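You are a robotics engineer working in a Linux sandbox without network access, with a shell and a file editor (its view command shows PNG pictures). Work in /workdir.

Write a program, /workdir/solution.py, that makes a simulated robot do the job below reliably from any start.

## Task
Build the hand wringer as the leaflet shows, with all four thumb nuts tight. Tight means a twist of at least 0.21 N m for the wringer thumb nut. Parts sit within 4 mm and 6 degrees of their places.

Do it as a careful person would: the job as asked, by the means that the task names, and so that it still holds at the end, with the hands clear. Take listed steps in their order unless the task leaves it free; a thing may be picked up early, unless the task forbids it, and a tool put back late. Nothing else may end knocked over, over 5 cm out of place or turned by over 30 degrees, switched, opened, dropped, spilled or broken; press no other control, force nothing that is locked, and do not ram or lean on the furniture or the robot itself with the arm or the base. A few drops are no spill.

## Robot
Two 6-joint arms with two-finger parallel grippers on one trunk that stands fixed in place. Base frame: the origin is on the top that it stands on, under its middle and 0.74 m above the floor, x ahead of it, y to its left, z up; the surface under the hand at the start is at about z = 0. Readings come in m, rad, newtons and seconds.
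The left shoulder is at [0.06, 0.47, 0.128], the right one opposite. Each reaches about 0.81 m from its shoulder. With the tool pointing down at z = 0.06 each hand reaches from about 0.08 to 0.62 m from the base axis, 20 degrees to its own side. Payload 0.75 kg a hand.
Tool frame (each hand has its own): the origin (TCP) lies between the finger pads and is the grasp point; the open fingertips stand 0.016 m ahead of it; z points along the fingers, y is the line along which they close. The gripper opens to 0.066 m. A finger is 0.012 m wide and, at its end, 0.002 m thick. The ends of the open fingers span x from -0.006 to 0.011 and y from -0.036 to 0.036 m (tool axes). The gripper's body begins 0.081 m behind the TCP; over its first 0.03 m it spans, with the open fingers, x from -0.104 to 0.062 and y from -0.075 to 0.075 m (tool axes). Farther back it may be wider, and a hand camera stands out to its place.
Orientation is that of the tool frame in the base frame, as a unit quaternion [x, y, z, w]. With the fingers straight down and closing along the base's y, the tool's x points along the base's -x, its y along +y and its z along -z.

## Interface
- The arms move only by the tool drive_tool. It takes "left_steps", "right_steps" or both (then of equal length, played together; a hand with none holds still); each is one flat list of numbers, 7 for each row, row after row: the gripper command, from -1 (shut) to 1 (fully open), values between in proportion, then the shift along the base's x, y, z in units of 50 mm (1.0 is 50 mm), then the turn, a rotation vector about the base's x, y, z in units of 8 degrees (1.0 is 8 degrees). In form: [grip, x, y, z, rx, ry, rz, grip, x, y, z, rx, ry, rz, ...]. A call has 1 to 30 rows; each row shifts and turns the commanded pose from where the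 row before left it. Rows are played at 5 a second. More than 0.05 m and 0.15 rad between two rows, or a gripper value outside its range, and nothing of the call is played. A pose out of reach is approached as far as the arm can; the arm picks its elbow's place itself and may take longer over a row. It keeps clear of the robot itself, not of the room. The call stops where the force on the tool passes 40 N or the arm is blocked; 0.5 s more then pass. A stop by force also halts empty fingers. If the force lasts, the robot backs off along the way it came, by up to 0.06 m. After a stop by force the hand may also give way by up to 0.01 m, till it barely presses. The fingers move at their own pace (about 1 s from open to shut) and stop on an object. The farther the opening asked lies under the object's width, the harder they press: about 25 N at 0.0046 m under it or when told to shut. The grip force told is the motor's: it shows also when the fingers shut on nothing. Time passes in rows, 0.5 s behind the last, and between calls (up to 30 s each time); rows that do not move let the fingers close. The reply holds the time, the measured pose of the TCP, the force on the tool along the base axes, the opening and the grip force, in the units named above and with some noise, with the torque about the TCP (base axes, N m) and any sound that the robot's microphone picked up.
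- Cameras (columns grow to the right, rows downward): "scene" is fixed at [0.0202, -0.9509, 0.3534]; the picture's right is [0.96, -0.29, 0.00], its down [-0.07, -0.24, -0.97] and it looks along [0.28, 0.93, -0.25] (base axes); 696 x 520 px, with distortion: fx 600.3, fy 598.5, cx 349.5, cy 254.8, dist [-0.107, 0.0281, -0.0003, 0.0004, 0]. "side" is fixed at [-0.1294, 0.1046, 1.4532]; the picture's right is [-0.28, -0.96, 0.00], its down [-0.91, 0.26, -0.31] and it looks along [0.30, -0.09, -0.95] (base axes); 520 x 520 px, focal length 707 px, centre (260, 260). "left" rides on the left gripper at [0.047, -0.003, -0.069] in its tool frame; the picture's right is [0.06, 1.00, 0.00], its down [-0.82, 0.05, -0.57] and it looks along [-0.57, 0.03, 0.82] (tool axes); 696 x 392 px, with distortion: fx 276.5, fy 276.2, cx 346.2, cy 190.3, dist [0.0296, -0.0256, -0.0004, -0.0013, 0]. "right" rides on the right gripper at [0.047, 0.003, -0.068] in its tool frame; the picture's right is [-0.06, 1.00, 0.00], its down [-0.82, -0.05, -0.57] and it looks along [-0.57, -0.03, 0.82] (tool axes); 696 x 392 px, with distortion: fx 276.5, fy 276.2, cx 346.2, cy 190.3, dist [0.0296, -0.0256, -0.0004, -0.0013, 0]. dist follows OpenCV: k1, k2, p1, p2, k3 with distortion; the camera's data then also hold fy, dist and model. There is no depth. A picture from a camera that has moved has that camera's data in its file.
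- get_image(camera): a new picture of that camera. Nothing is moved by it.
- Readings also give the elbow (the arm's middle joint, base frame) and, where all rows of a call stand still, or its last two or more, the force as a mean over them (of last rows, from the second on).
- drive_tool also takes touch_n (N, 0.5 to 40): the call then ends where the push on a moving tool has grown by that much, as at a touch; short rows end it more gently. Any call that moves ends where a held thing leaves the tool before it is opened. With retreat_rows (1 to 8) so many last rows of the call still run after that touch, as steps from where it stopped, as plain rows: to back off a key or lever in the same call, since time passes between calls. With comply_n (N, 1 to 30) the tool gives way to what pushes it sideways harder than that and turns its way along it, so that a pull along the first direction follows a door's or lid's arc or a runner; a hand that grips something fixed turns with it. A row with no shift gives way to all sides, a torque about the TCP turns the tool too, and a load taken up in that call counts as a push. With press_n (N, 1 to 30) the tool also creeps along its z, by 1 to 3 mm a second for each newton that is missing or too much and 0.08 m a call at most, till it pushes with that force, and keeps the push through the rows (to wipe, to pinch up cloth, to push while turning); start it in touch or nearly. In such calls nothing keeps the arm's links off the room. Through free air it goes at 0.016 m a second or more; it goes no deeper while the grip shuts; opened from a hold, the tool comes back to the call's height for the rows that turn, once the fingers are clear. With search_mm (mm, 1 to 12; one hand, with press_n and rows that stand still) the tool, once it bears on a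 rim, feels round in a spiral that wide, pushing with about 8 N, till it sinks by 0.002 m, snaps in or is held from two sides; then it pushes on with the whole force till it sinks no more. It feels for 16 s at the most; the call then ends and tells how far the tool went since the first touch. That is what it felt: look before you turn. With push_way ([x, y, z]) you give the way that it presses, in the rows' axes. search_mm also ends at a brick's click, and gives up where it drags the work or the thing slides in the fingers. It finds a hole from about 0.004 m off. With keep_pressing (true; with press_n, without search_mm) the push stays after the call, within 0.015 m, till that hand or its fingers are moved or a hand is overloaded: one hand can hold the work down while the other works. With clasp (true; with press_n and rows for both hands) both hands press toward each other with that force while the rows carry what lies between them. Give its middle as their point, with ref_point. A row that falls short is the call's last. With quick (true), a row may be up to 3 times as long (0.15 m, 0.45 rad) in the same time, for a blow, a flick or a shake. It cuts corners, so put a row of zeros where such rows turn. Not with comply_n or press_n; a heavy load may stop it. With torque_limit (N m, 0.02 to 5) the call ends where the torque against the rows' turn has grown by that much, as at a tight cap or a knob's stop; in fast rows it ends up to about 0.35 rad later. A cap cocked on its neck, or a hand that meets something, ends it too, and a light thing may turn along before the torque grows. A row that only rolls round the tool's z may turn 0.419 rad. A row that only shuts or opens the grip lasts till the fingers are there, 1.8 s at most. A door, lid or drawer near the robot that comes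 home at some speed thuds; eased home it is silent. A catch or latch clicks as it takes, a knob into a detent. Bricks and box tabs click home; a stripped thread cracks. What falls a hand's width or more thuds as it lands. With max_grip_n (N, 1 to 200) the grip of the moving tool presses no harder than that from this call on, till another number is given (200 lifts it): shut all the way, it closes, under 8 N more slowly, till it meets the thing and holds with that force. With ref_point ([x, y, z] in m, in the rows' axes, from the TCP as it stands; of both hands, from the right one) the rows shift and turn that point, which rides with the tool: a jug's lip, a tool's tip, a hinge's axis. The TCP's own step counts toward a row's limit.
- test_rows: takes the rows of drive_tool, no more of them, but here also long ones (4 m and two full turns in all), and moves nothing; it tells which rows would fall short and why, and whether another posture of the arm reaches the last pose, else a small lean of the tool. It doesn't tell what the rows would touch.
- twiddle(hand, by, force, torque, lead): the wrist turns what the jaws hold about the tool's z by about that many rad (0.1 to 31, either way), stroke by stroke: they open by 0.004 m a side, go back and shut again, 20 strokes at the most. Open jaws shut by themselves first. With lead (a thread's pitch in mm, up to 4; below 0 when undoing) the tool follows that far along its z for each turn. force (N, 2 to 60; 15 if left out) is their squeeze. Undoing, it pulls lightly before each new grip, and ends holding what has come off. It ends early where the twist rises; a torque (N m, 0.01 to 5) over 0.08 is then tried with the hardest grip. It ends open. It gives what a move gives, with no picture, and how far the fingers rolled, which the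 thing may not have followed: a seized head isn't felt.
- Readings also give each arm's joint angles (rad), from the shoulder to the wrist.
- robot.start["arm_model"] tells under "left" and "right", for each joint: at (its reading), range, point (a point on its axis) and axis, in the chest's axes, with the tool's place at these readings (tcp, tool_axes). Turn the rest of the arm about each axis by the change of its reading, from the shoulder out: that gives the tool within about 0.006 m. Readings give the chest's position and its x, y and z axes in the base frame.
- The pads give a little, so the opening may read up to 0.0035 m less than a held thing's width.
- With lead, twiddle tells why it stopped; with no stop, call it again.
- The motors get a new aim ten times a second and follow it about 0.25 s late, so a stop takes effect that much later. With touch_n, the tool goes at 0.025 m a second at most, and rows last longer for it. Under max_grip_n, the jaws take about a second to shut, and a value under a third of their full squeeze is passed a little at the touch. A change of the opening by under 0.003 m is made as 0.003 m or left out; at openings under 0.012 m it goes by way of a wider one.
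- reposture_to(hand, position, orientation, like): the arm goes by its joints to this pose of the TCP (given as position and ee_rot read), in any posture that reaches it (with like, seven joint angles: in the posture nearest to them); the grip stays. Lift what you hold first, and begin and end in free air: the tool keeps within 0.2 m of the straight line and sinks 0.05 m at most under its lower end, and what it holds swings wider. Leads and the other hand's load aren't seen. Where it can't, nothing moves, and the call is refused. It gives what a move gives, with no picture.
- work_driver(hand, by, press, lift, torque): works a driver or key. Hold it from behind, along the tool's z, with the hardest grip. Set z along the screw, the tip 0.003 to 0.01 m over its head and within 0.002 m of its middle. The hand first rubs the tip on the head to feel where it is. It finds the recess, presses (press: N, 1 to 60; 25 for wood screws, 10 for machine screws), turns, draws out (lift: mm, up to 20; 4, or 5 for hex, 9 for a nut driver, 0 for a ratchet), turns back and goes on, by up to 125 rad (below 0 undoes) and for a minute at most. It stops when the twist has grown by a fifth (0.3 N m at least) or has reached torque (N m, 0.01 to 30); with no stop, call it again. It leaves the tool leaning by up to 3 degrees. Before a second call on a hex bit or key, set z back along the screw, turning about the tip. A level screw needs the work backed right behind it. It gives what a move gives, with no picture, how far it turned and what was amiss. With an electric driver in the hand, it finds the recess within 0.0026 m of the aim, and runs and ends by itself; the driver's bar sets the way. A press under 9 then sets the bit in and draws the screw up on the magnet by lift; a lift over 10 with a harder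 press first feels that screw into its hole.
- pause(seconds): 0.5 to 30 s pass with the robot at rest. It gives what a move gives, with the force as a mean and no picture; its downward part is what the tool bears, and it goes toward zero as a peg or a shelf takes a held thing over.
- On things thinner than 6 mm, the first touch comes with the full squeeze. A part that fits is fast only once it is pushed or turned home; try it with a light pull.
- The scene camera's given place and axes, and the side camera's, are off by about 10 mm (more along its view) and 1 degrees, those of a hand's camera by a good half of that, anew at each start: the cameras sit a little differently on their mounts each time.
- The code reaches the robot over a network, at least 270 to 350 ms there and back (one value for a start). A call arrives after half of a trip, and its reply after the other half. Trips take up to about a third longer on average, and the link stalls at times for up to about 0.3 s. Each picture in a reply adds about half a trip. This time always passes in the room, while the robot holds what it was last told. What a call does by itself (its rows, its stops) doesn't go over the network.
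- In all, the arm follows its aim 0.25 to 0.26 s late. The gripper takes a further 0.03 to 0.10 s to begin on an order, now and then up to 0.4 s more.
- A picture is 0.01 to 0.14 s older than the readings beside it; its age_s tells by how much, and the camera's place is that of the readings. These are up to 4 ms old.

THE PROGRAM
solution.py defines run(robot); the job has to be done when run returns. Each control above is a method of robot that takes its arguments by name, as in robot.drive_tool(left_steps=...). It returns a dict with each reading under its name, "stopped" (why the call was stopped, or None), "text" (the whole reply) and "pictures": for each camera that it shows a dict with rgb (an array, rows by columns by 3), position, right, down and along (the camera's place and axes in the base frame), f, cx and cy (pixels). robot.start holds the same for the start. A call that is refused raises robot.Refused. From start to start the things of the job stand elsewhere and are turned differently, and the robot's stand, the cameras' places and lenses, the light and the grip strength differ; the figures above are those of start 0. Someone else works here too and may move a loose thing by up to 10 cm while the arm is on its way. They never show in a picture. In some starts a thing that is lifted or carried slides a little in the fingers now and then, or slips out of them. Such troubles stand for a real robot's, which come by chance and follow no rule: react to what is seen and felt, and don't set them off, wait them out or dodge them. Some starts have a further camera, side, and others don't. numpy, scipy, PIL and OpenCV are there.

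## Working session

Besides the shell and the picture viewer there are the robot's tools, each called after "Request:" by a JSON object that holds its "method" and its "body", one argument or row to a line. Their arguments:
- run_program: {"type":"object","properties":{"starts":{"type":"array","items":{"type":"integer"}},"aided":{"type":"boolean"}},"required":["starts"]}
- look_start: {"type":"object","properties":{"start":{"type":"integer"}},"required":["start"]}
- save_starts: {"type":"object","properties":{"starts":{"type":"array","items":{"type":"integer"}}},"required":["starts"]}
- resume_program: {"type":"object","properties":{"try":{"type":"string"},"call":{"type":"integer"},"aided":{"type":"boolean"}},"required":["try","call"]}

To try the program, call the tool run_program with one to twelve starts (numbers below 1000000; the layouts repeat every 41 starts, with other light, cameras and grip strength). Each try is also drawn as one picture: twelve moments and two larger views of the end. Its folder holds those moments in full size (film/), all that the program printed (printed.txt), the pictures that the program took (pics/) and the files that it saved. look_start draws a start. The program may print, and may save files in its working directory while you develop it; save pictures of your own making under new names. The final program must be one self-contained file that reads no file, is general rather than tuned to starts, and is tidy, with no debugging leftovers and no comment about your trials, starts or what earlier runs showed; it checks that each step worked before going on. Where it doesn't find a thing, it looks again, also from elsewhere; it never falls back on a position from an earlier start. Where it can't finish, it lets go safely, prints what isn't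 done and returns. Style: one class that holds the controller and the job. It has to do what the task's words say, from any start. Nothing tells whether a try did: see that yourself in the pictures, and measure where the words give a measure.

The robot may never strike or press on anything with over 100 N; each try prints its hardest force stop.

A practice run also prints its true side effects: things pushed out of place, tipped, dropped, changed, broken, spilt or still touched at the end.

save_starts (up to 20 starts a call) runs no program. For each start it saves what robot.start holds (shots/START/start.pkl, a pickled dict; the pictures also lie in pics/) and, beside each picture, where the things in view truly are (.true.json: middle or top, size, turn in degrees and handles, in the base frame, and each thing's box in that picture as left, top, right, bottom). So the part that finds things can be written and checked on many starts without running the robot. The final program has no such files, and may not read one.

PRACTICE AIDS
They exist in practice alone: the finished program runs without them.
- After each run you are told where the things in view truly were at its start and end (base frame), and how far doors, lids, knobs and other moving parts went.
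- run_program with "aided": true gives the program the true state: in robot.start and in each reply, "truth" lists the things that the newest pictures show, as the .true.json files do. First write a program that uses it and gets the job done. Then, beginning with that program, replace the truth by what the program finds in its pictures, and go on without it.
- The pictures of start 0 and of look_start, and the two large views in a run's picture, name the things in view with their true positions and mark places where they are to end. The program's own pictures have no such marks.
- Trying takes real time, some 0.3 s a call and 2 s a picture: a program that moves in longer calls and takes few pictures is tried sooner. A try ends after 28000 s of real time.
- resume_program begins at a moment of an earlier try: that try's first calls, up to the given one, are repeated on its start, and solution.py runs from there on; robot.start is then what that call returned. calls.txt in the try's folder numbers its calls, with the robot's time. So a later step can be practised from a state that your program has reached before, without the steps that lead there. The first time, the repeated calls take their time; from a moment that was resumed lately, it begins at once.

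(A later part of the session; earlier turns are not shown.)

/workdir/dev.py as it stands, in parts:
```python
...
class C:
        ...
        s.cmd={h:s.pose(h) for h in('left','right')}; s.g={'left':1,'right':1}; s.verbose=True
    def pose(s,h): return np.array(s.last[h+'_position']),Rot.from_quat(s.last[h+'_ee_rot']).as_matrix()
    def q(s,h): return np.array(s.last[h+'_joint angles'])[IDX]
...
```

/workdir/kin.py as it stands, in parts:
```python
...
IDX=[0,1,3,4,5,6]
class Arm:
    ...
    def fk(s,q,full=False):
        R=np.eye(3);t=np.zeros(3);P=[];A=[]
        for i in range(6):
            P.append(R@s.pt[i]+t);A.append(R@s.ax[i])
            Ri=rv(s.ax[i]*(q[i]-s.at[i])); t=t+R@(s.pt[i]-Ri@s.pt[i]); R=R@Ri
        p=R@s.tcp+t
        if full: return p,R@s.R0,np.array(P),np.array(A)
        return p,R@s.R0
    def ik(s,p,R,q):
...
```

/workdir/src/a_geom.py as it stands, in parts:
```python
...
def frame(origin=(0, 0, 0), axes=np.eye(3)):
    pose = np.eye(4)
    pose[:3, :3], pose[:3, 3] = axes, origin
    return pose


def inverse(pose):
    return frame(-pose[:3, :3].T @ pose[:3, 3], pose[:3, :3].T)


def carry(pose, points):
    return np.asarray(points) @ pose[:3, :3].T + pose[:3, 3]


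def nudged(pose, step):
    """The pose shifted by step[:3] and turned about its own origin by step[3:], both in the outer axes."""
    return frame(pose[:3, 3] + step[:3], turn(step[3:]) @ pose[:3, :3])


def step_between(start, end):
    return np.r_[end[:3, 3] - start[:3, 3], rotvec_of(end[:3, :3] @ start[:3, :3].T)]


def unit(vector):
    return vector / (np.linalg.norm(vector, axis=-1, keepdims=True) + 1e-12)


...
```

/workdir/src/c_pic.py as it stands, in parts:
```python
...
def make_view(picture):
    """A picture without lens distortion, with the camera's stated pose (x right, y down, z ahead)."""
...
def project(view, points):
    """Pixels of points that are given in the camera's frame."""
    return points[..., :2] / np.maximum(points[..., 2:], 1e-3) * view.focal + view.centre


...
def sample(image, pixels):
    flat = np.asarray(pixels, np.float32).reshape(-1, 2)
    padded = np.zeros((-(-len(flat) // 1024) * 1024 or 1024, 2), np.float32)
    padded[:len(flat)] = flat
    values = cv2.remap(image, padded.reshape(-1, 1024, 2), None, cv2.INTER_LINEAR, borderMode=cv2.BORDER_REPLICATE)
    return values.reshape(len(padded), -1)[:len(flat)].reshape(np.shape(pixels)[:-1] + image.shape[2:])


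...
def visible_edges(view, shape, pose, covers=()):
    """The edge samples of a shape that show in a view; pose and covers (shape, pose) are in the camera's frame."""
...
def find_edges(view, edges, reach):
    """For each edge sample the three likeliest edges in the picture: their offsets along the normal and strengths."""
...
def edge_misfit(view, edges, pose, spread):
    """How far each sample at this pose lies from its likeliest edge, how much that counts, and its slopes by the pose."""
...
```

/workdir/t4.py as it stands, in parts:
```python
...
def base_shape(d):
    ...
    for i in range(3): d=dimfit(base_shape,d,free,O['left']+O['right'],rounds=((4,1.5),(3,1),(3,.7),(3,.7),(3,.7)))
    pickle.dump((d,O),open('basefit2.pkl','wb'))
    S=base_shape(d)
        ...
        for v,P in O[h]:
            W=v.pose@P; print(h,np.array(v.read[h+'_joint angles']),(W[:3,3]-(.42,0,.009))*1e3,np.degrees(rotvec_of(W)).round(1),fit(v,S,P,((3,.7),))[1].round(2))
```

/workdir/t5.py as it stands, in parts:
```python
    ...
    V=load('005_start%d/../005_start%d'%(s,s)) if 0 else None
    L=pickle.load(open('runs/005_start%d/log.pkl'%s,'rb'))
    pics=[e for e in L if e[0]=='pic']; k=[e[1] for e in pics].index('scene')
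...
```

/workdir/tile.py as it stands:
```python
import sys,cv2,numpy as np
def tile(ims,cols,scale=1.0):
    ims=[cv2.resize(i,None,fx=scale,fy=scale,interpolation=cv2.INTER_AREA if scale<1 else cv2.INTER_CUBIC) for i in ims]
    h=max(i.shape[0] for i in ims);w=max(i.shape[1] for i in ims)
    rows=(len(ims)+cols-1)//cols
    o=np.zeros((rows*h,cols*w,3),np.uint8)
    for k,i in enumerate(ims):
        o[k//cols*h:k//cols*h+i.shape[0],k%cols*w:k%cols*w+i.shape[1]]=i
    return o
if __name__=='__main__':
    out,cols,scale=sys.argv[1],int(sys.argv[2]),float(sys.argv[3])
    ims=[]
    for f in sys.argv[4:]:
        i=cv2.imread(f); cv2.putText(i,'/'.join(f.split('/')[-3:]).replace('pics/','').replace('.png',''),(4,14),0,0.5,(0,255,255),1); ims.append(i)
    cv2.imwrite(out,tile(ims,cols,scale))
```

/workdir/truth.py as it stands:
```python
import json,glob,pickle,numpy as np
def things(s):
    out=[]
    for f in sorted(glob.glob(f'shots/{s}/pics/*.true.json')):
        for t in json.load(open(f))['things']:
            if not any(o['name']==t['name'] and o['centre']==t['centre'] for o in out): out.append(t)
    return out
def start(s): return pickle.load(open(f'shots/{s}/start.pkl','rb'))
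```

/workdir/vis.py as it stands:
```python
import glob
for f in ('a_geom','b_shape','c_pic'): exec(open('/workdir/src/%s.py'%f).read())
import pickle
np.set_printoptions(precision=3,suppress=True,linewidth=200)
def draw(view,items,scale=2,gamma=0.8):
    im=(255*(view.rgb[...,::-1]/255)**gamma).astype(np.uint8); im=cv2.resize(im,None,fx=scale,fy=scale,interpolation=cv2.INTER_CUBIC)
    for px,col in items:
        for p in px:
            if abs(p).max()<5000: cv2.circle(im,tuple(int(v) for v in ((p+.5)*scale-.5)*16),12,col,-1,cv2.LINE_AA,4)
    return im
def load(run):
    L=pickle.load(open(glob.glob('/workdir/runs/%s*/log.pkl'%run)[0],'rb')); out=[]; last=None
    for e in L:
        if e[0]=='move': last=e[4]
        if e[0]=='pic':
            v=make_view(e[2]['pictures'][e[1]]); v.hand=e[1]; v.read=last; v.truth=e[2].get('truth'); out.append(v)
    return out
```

View /workdir/v/a.png

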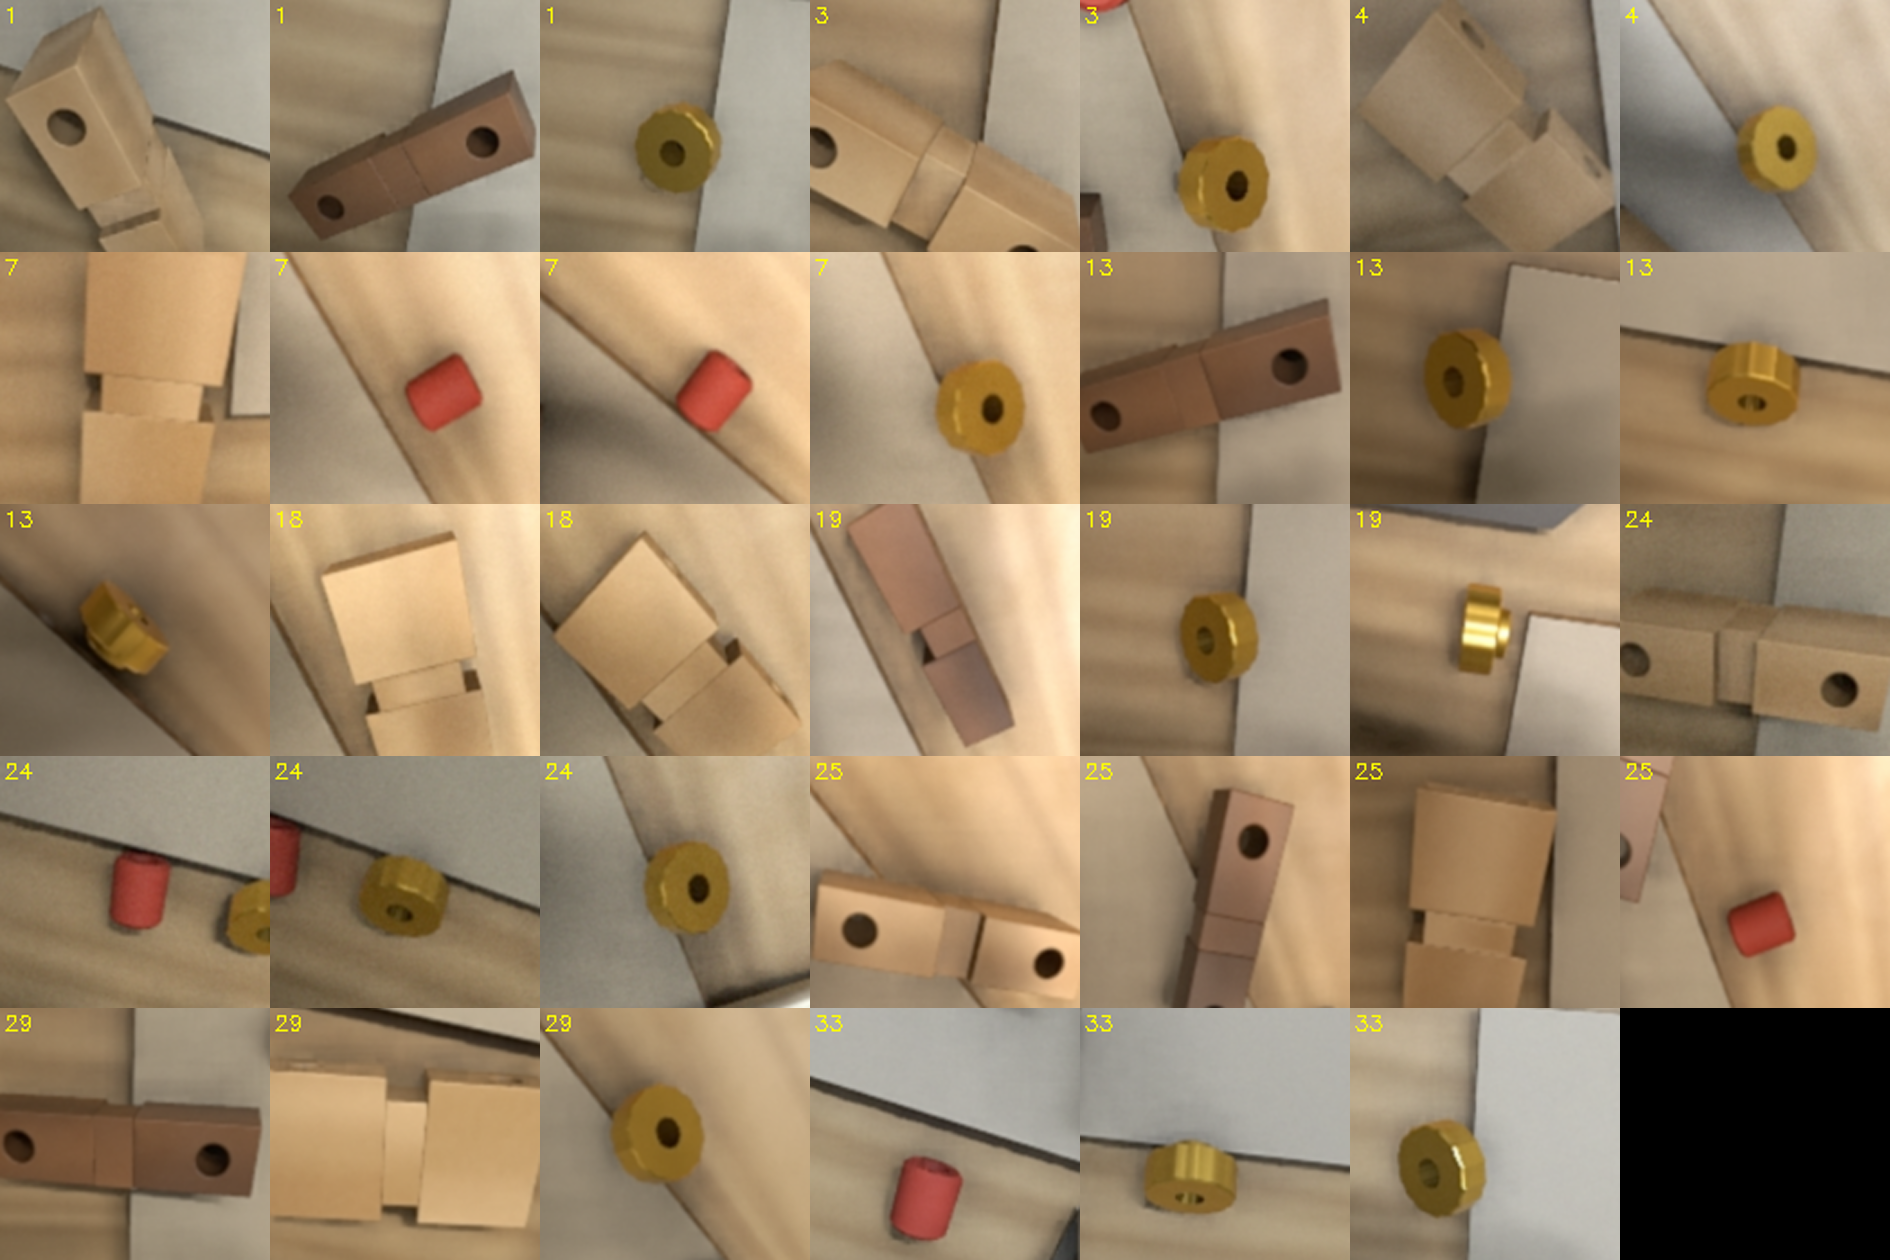

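```bash
cd /workdir
cat > t6.py <<'E'
from vis import *
from tile import tile
def finger_shape(d,w):
    D=Record(**d); P=[];A=[]
    for s in(-1,1):
        pts=np.array([(D.x0,D.y0,-20),(D.x1,D.y1,16),(D.x2,D.y2,16),(D.x3,D.y3,-20)])*MM
        pts[:,1]=s*(pts[:,1]+w/2)
        for (a,b),n in zip(zip(pts,pts[1:]),(16,8,16)):
            t=np.linspace(.12,.88,n)[:,None] if n==8 else np.linspace(.05,.95,n)[:,None]
            P.append(a+(b-a)*t);A.append(np.tile(unit(b-a)*s,(n,1)))
    P=np.concatenate(P)
    return Record(points=P,along=np.concatenate(A),is_hole=np.zeros(len(P),bool),boxes=[],cylinders=[],spacing=2*MM)
def toolpose(v): return frame(v.read[v.hand+'_position'],Rotation.from_quat(v.read[v.hand+'_ee_rot']).as_matrix())
def meanview(W):
    v=Record(**vars(W[0])); v.rgb=np.mean([w.rgb for w in W],0); return v
def coarse_f(v,S,P):
    g=np.log(cv2.GaussianBlur(v.rgb.sum(2),(0,0),1.5)+20)
    e=visible_edges(v,S,P); best=(-1e9,)
    sh=np.array([(a,b,0) for a in np.arange(-20,21,1) for b in np.arange(-20,21,1)])*MM
    for dz in np.arange(-30,31,2)*MM:
        px=project(v,carry(P,e.points)[None]+sh[:,None]+(0,0,dz))
        sc=np.minimum(sample(g,px+3*e.normals)-sample(g,px-3*e.normals),1).mean(1)
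        sc=abs(sc)
        if sc.max()>best[0]: best=(sc.max(),sh[sc.argmax()]+(0,0,dz))
    return nudged(P,np.r_[best[1],0,0,0]),best[0]
def load5(s):
    L=pickle.load(open('runs/005_start%d/log.pkl'%s,'rb')); out=[]
    for e in L:
        if e[0]=='pic':
            v=make_view(e[2]['pictures'][e[1]]); v.hand=e[1]; v.read=e[3]; out.append(v)
    return out
S5=(1,2,3,4,7,13,18,19,24,25,29,33)
if __name__=='__main__':
    d=dict(x0=12,y0=22,x1=5,y1=1,x2=-5,y2=0,x3=-10,y3=0)
    obs=[]
    def add(v,key,w):
        P0=inverse(v.pose)@toolpose(v); obs.append((key,v,w,P0))
    for s in S5:
        V=load5(s)
        for h in('left','right'): add(meanview([v for v in V if v.hand==h]),(s,h),.066)
    V=load('004')
    for h in('left','right'):
        W=[v for v in V if v.hand==h]; add(meanview(W[:22]),(8,h),.066)
        for v in W[22:25]: add(v,(8,h),v.read[h+'_width'])
    pose={};prior={}
    for key,v,w,P0 in obs:
        if key not in pose: pose[key],sc=coarse_f(v,finger_shape(d,w),P0); prior[key]=P0
    keys=list(pose); free=list(d); n=len(free)
    for reach,spread in((20,10),(15,6),(10,4),(8,3),(5,2),(4,1),(3,.7),(3,.5),(3,.5),(3,.5)):
        N=n+6*len(keys);H=np.zeros((N,N));b=np.zeros(N);H[:n,:n]=np.eye(n)/100;ws=[]
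        for key,v,w,P0 in obs:
            S=finger_shape(d,w);P=pose[key];e=find_edges(v,visible_edges(v,S,P),reach);g,wt,J=edge_misfit(v,e,P,spread);ws.append(wt.mean()/e.weights.mean());wt=wt/spread**2*.3
            K=np.array([((project(v,carry(P,finger_shape({**d,k:d[k]+.01},w).points[e.index]))-e.pixels)*e.normals).sum(1)/.01 for k in free]).T
            i=np.r_[np.arange(n),n+6*keys.index(key)+np.arange(6)];A=np.c_[K,J];H[np.ix_(i,i)]+=A.T@(A*wt[:,None]);b[i]+=A.T@(wt*g)
        for k,key in enumerate(keys):
            i=n+6*k+np.arange(6);Pm=np.array([1/.005**2]*2+[1/.008**2]+[1/.008**2]*3);H[i,i]+=Pm;b[i]+=Pm*step_between(pose[key],prior[key])
        x=np.linalg.solve(H,b)
        for k,dx in zip(free,x): d[k]+=dx
        for k,key in enumerate(keys): pose[key]=nudged(pose[key],x[n+6*k:n+6*k+6])
    print({k:round(float(x),2) for k,x in d.items()},np.sqrt(np.diag(np.linalg.inv(H)))[:n],np.round(ws,2))
    for key in keys: s=step_between(prior[key],pose[key]);print(key,(s[:3]*1e3).round(1),np.degrees(s[3:]).round(2))
    pickle.dump(pose,open('mounts.pkl','wb'))
    cv2.imwrite('v/a.png',tile([draw(v,[(visible_edges(v,finger_shape(d,w),pose[key]).pixels,(0,0,255))],1.2) for key,v,w,_ in obs[22:28]],2))
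E
python3 t6.py
```

```text
{'x0': 13.71, 'y0': 18.03, 'x1': 7.23, 'y1': 0.03, 'x2': -3.18, 'y2': -0.04, 'x3': -16.09, 'y3': 3.52} [1.081 0.439 1.072 0.064 1.075 0.057 1.097 0.096] [0.86 0.89 0.89 0.88 0.88 0.86 0.89 0.83 0.87 0.89 0.77 0.9  0.89 0.77 0.87 0.81 0.85 0.9  0.87 0.9  0.88 0.91 0.9  0.8  0.78 0.74 0.77 0.77 0.89 0.83 0.8  0.71]
(1, 'left') [-4.3 -0.6 -2.4] [ 0.04 -0.4  -0.07]
(1, 'right') [-3.1  0.7 10.9] [0.02 0.1  0.26]
(2, 'left') [-2.7 -2.9  1.3] [ 0.3  -0.27 -0.08]
(2, 'right') [-3.2 -5.5 -2.2] [0.27 0.08 0.17]
(3, 'left') [-1.  -4.9 -4.9] [ 0.29 -0.04 -0.24]
(3, 'right') [ -1.1   3.2 -10.8] [-0.23 -0.31  0.01]
(4, 'left') [-0.5 -1.4  6.3] [-0.01 -0.25  0.14]
(4, 'right') [ 1.6 -4.6 16.2] [0.43 0.19 0.35]
(7, 'left') [-2.6 -2.9 10.3] [-0.18  0.07 -0.9 ]
(7, 'right') [ 0.5  0.8 -1.9] [-0.13  0.19 -0.18]
(13, 'left') [ 2.4 -2.  -8.4] [ 0.08 -0.49 -0.37]
(13, 'right') [-0.9 -2.9 -6.3] [ 0.07  0.18 -0.07]
(18, 'left') [ 0.4 -2.1  5.6] [-0.02 -0.26 -0.13]
(18, 'right') [-0.7  5.2 21.5] [0.3  0.27 0.13]
(19, 'left') [-3.7  2.2 -4.4] [ 0.46 -0.16 -0.14]
(19, 'right') [ 1.9 -6.5  9.8] [-0.39  0.36 -0.02]
(24, 'left') [-2.7 -2.1 -6.5] [-0.22 -0.27  0.12]
(24, 'right') [-1.9 -3.3  3.2] [-0.06  0.02 -0.44]
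(25, 'left') [-2.6  3.4 -0.4] [-0.38 -0.15 -0.07]
(25, 'right') [-3.3  0.1 11. ] [-0.03  0.11 -0.17]
(29, 'left') [-7.   5.3 17.8] [-0.04 -0.08  0.08]
(29, 'right') [-0.9 -1.5 -4.2] [-0.06  0.1   0.07]
(33, 'left') [2.2 7.8 2.2] [ 0.04 -0.13 -0.41]
(33, 'right') [-4.1  4.3 -5.9] [-0.47  0.17 -0.56]
(8, 'left') [ -3.5  -0.7 -12.7] [-0.12  0.07 -0.31]
(8, 'right') [ 0.8 -0.6 -5.5] [ 0.21  0.22 -0.09]
```

View /workdir/v/a.png

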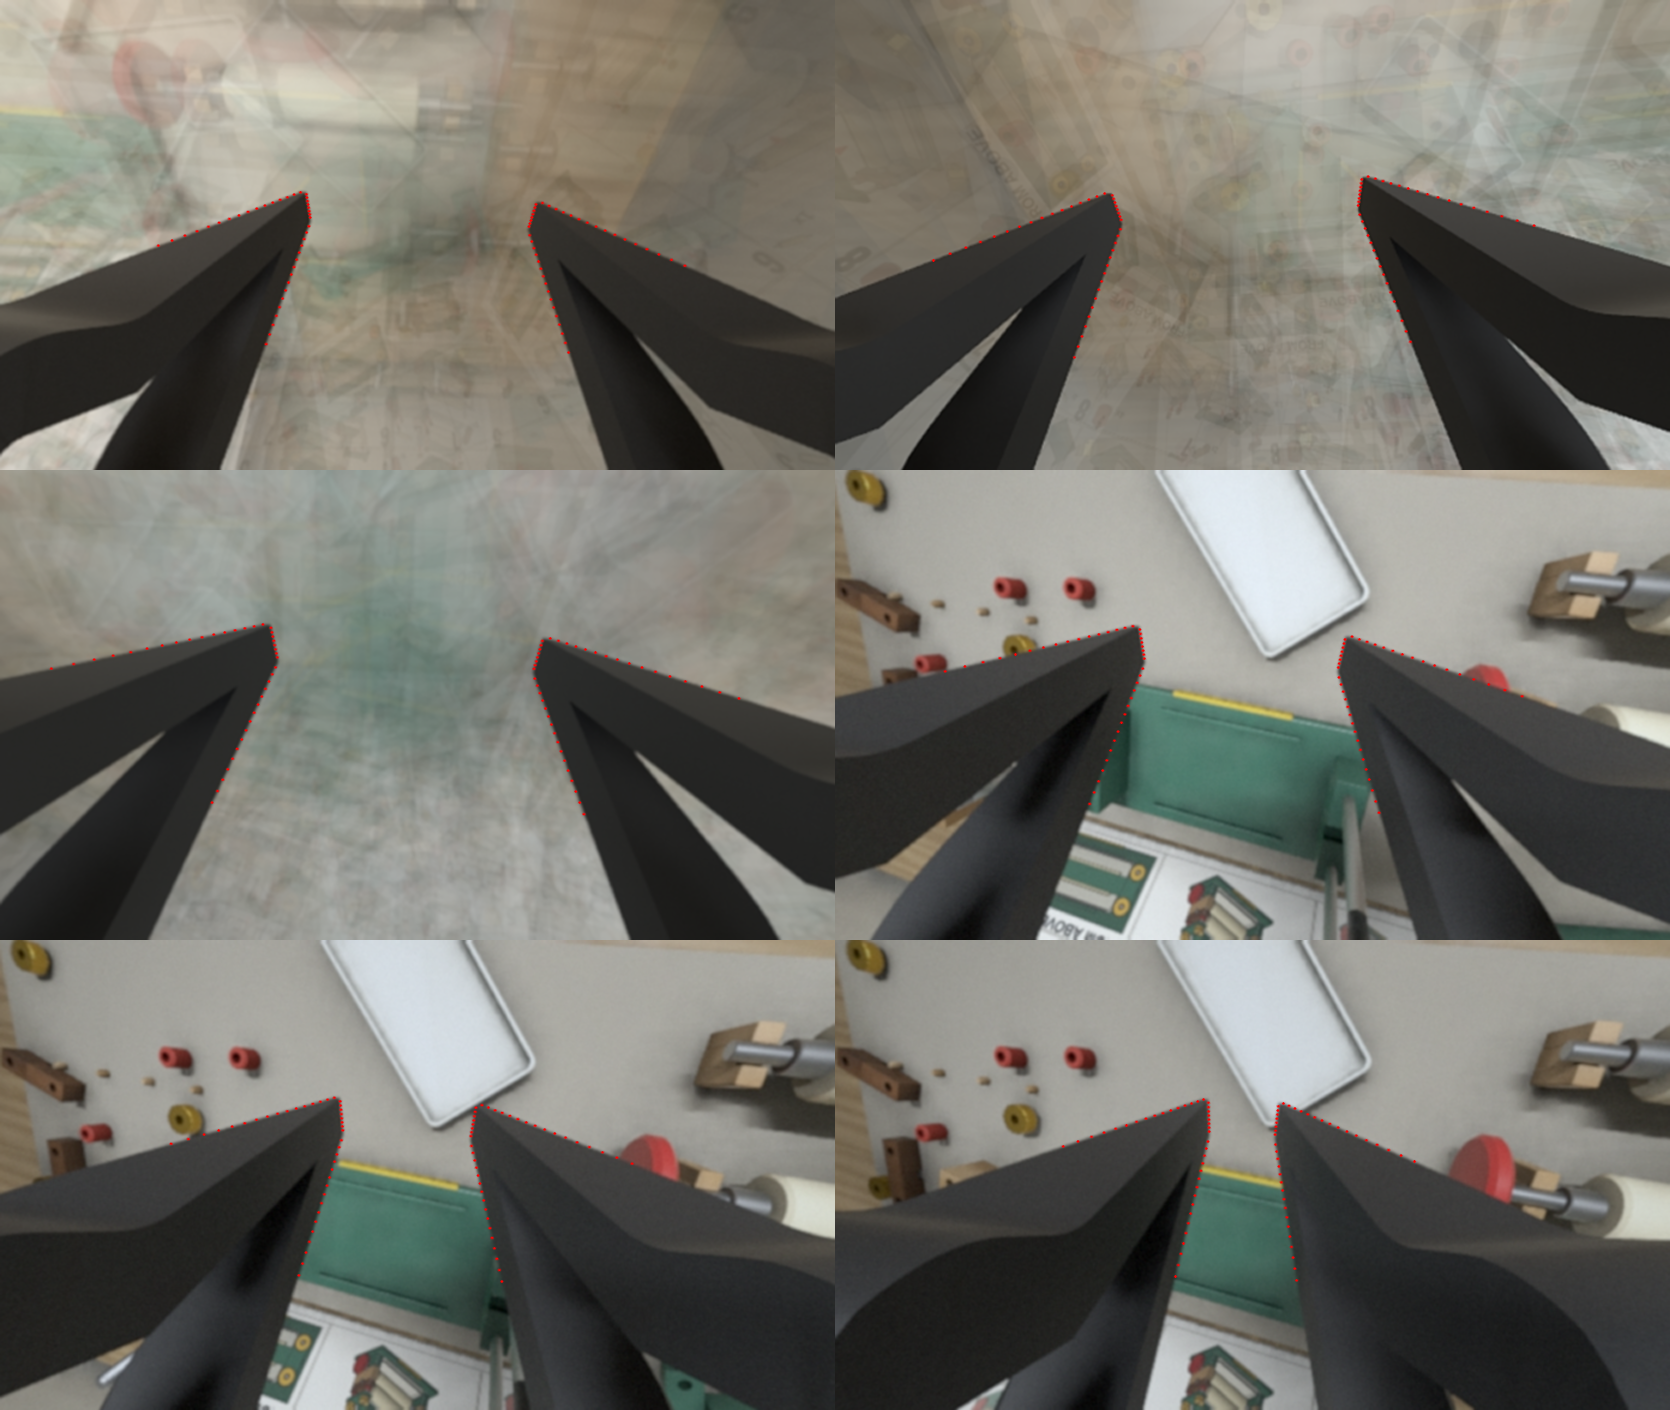

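```bash
cd /workdir; cat > t7.py <<'E'
from t4 import *
from t6 import toolpose
from kin import Arm,IDX
from truth import start
from scipy.optimize import least_squares
d,O=pickle.load(open('basefit2.pkl','rb'));M=pickle.load(open('mounts.pkl','rb'))
d={k:v*.99 for k,v in d.items()}; d['lz']=d['pz']+2
S=base_shape(d); st=start(8)
def torques(A,q):
    p,R,P,ax=A.fk(q,True)
    cs=[(P[1]+P[2])/2,(P[2]+P[4])/2,P[4]+.45*(p-P[4])];m=[.8,.6,.8];first=[2,3,6]
    return np.array([sum(mm*np.cross(c-P[j],[0,0,-9.81])@ax[j] for c,mm,f in zip(cs,m,first) if j<f) for j in range(6)])
for h in('left','right'):
    A=Arm(st,h); D=[]
    for v,P in O[h]:
        P=P.copy();P[:3,3]*=.99
        P,sc,e=fit(v,S,P,((3,1),(3,.7),(3,.7)));g,w,J=edge_misfit(v,e,P,.7);H=J.T@(J*w[:,None])*.5
        q=np.array(v.read[h+'_joint angles'])[IDX];T=toolpose(v);q,_=A.ik(T[:3,3],T[:3,:3],q)
        D.append((q,torques(A,q),P,np.linalg.inv(H)))
    print('sd of fit',np.median([np.sqrt(np.diag(x[3])) for x in D],0)*1e3)
    def pred(x,q,tau):
        p,R=A.fk(q+x[:6]+x[6:12]*tau)
        return nudged(M[8,h],x[12:18])@inverse(frame(p,R))@nudged(frame((.42,0,.009)),x[18:24])
    for name,sig in(('offsets',np.r_[[.03]*6,[1e-9]*6,[1e-9]*6,.02,.02,.02,1e-9,1e-9,.02]),
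                 ('+flex',np.r_[[.03]*6,[.01,.01,.02,.05,.05,.01],[1e-9]*6,.02,.02,.02,1e-9,1e-9,.02]),
                 ('+mount',np.r_[[.03]*6,[.01,.01,.02,.05,.05,.01],[.003]*3,[.01]*3,.02,.02,.02,1e-9,1e-9,.02]),
                 ('+tilt',np.r_[[.03]*6,[.01,.01,.02,.05,.05,.01],[.003]*3,[.01]*3,.02,.02,.02,.02,.02,.02])):
        def res(u):
            x=u*sig
            return np.r_[np.concatenate([np.linalg.solve(np.linalg.cholesky(C+np.diag([.0005**2]*3+[.001**2]*3)),step_between(pred(x,q,t),P)) for q,t,P,C in D]),u]
        r=least_squares(res,np.zeros(24));x=r.x*sig
        E=[]
        for q,t,P,C in D:
            Tt=inverse(P)@nudged(M[8,h],x[12:18]);Tp=inverse(pred(x,q,t))@nudged(M[8,h],x[12:18]);E.append(step_between(Tp,Tt))
        E=np.array(E)
        print(h,name,'rms mm',(E[:,:3].std(0)*1e3).round(2),'deg',np.degrees(E[:,3:].std(0)).round(2),'off',np.degrees(x[:6]).round(1),'flex',np.degrees(x[6:12]).round(2),'mount',(x[12:15]*1e3).round(1),np.degrees(x[15:18]).round(2),'base',(x[18:21]*1e3).round(1),np.degrees(x[21:]).round(2))
    print(np.c_[E[:,:3]*1e3,np.degrees(E[:,3:]),[x[1] for x in D]].round(1)[:8])
E
python3 t7.py
```

```text
sd of fit [0.156 0.143 0.325 1.712 2.028 1.341]
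left offsets rms mm [1.59 1.65 0.94] deg [0.13 0.31 0.1 ] off [-0.1  0.8 -1.   1.1 -1.  -1. ] flex [ 0. -0. -0. -0.  0.  0.] mount [0. 0. 0.] [ 0. -0. -0.] base [ 9.6 -6.6 -5.1] [ 0.   -0.   -0.19]
left +flex rms mm [1.56 1.63 0.82] deg [0.12 0.31 0.11] off [-0.1  1.  -2.6  1.1 -1.  -1. ] flex [ 0.   -0.02  0.49 -0.1  -0.86 -0.  ] mount [0. 0. 0.] [-0.  0.  0.] base [ 9.8 -7.  -5.7] [ 0.   -0.   -0.18]
left +mount rms mm [0.84 0.69 0.55] deg [0.13 0.23 0.11] off [-0.1  0.3 -0.8  1.  -0.7 -0.8] flex [-0.    0.01  0.03 -0.13 -0.33 -0.  ] mount [-0.   2.   2.1] [0.17 0.15 0.  ] base [ 6.4 -4.4 -2.7] [-0.   -0.   -0.13]
left +tilt rms mm [0.81 0.59 0.64] deg [0.11 0.19 0.11] off [-0.1  1.  -0.4  0.8 -0.8 -0.7] flex [-0.    0.02 -0.04  0.38 -0.04 -0.  ] mount [0.  2.7 1. ] [ 0.11  0.13 -0.  ] base [  5.6  -2.3 -13. ] [ 0.79  0.44 -0.13]
[[-0.9  1.2  0.4  0.1 -0.2 -0.1  0.   5.1  3.2 -0.  -0.   0. ]
 [ 0.5 -0.1  0.6  0.   0.1  0.1  0.   6.6  3.   0.  -0.1  0. ]
 [ 0.6  0.   0.5  0.   0.2  0.   0.   6.7  3.2 -0.  -0.   0. ]
 [ 0.   0.1 -0.1  0.1 -0.  -0.1  0.   6.1  3.3 -0.1  0.1 -0. ]
 [ 0.4 -0.4  0.3  0.1  0.1 -0.   0.   6.7  3.3 -0.1  0.1 -0. ]
 [-0.2  0.4 -0.8 -0.3  0.   0.3  0.   6.8  3.5 -0.1  0.3 -0. ]
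 [ 1.  -0.1  0.2 -0.1  0.3  0.   0.   7.1  3.1  0.  -0.  -0. ]
 [-0.1 -0.   0.3  0.  -0.1  0.1  0.   6.6  3.2  0.  -0.  -0. ]]
sd of fit [0.149 0.131 0.334 1.748 1.946 1.283]
right offsets rms mm [1.29 1.29 0.91] deg [0.11 0.21 0.13] off [ 0.5  0.7 -0.5 -1.3 -0.3  0.4] flex [ 0.  0. -0. -0.  0.  0.] mount [-0.  0.  0.] [ 0. -0. -0.] base [ 7.4  1.7 -3.4] [-0.    0.   -0.04]
right +flex rms mm [1.28 1.28 0.87] deg [0.11 0.21 0.13] off [ 0.5  1.1 -0.7 -1.3 -0.3  0.4] flex [ 0.   -0.04 -0.   -0.18 -0.12  0.  ] mount [-0.  0.  0.] [ 0. -0.  0.] base [ 7.8  2.2 -3.9] [ 0.   -0.   -0.04]
right +mount rms mm [0.63 0.49 0.56] deg [0.1  0.16 0.14] off [ 0.5  0.4  0.8 -1.3 -0.1  0.4] flex [ 0.   -0.01 -0.34 -0.07  0.33  0.  ] mount [-0.1  2.3  1.1] [ 0.16 -0.04 -0.09] base [ 4.7  0.3 -2.7] [-0.    0.   -0.09]
right +tilt rms mm [0.58 0.45 0.5 ] deg [0.09 0.16 0.14] off [ 0.5  1.   0.4 -1.2 -0.1  0.5] flex [-0.   -0.01 -0.28 -0.    0.14  0.  ] mount [-0.2  2.2  1.1] [ 0.13 -0.06 -0.11] base [ 3.9  0.7 -6.8] [-0.18  0.39 -0.13]
[[-1.  -0.2 -0.4  0.1 -0.4  0.1  0.   5.1  3.2 -0.  -0.  -0. ]
 [ 0.3  0.2  0.8 -0.1  0.1 -0.   0.   6.6  3.   0.  -0.1 -0. ]
 [ 0.2 -0.   0.5 -0.2  0.1 -0.1  0.   6.7  3.2 -0.  -0.  -0. ]
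 [ 0.3 -0.4  0.1  0.   0.   0.   0.   6.1  3.3 -0.1  0.1 -0. ]
 [ 0.4  0.3  0.2 -0.   0.1  0.   0.   6.7  3.3 -0.1  0.1 -0. ]
 [-0.5  1.1 -0.6 -0.  -0.1 -0.4  0.   6.8  3.5 -0.1  0.3  0. ]
 [ 0.8 -0.1 -0.   0.1  0.2 -0.1  0.   7.1  3.1  0.  -0.   0. ]
 [ 0.5 -0.4 -0.6  0.  -0.1  0.2  0.   6.6  3.2  0.  -0.   0. ]]
```

```bash
cd /workdir && ls -la && wc -l *.py src/*.py
```

```text
total 263900
drwxr-xr-x  9 agent agent      4096 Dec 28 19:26 .
drwxr-xr-x 22 root  root       4096 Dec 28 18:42 ..
drwxr-xr-x  2 agent agent      4096 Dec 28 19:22 __pycache__
-rw-r--r--  1 agent agent 135055529 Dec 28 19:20 basefit.pkl
-rw-r--r--  1 agent agent 135055564 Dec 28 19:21 basefit2.pkl
-rw-r--r--  1 agent agent       339 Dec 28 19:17 crop.py
-rw-r--r--  1 agent agent      2625 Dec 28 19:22 dev.py
-rw-r--r--  1 agent agent      2673 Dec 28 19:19 dimfit.py
-rw-r--r--  1 agent agent      1462 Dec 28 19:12 kin.py
-rw-r--r--  1 agent agent      4449 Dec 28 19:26 mounts.pkl
drwxr-xr-x  2 agent agent      4096 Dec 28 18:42 pics
drwxr-xr-x 16 agent agent      4096 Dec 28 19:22 runs
drwxr-xr-x 42 agent agent      4096 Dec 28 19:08 shots
-rw-r--r--  1 agent agent      1295 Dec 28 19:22 solution.py
drwxr-xr-x  2 agent agent      4096 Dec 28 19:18 src
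drwxr-xr-x  3 agent agent      4096 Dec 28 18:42 start0
-rw-r--r--  1 agent agent       400 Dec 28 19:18 t1.py
-rw-r--r--  1 agent agent       682 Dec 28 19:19 t2.py
-rw-r--r--  1 agent agent      3025 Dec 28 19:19 t3.py
-rw-r--r--  1 agent agent      1390 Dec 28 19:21 t4.py
-rw-r--r--  1 agent agent       503 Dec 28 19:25 t5.py
-rw-r--r--  1 agent agent      3671 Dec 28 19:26 t6.py
-rw-r--r--  1 agent agent      2360 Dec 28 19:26 t7.py
-rw-r--r--  1 agent agent       758 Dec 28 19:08 tile.py
-rw-r--r--  1 agent agent       357 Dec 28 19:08 truth.py
drwxr-xr-x  2 agent agent      4096 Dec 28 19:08 v
-rw-r--r--  1 agent agent       835 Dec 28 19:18 vis.py
   10 crop.py
   44 dev.py
   48 dimfit.py
   33 kin.py
   29 solution.py
   13 t1.py
   16 t2.py
   63 t3.py
   25 t4.py
   10 t5.py
   63 t6.py
   37 t7.py
   15 tile.py
    8 truth.py
   17 vis.py
   65 src/a_geom.py
   89 src/b_shape.py
  102 src/c_pic.py
  687 total
```

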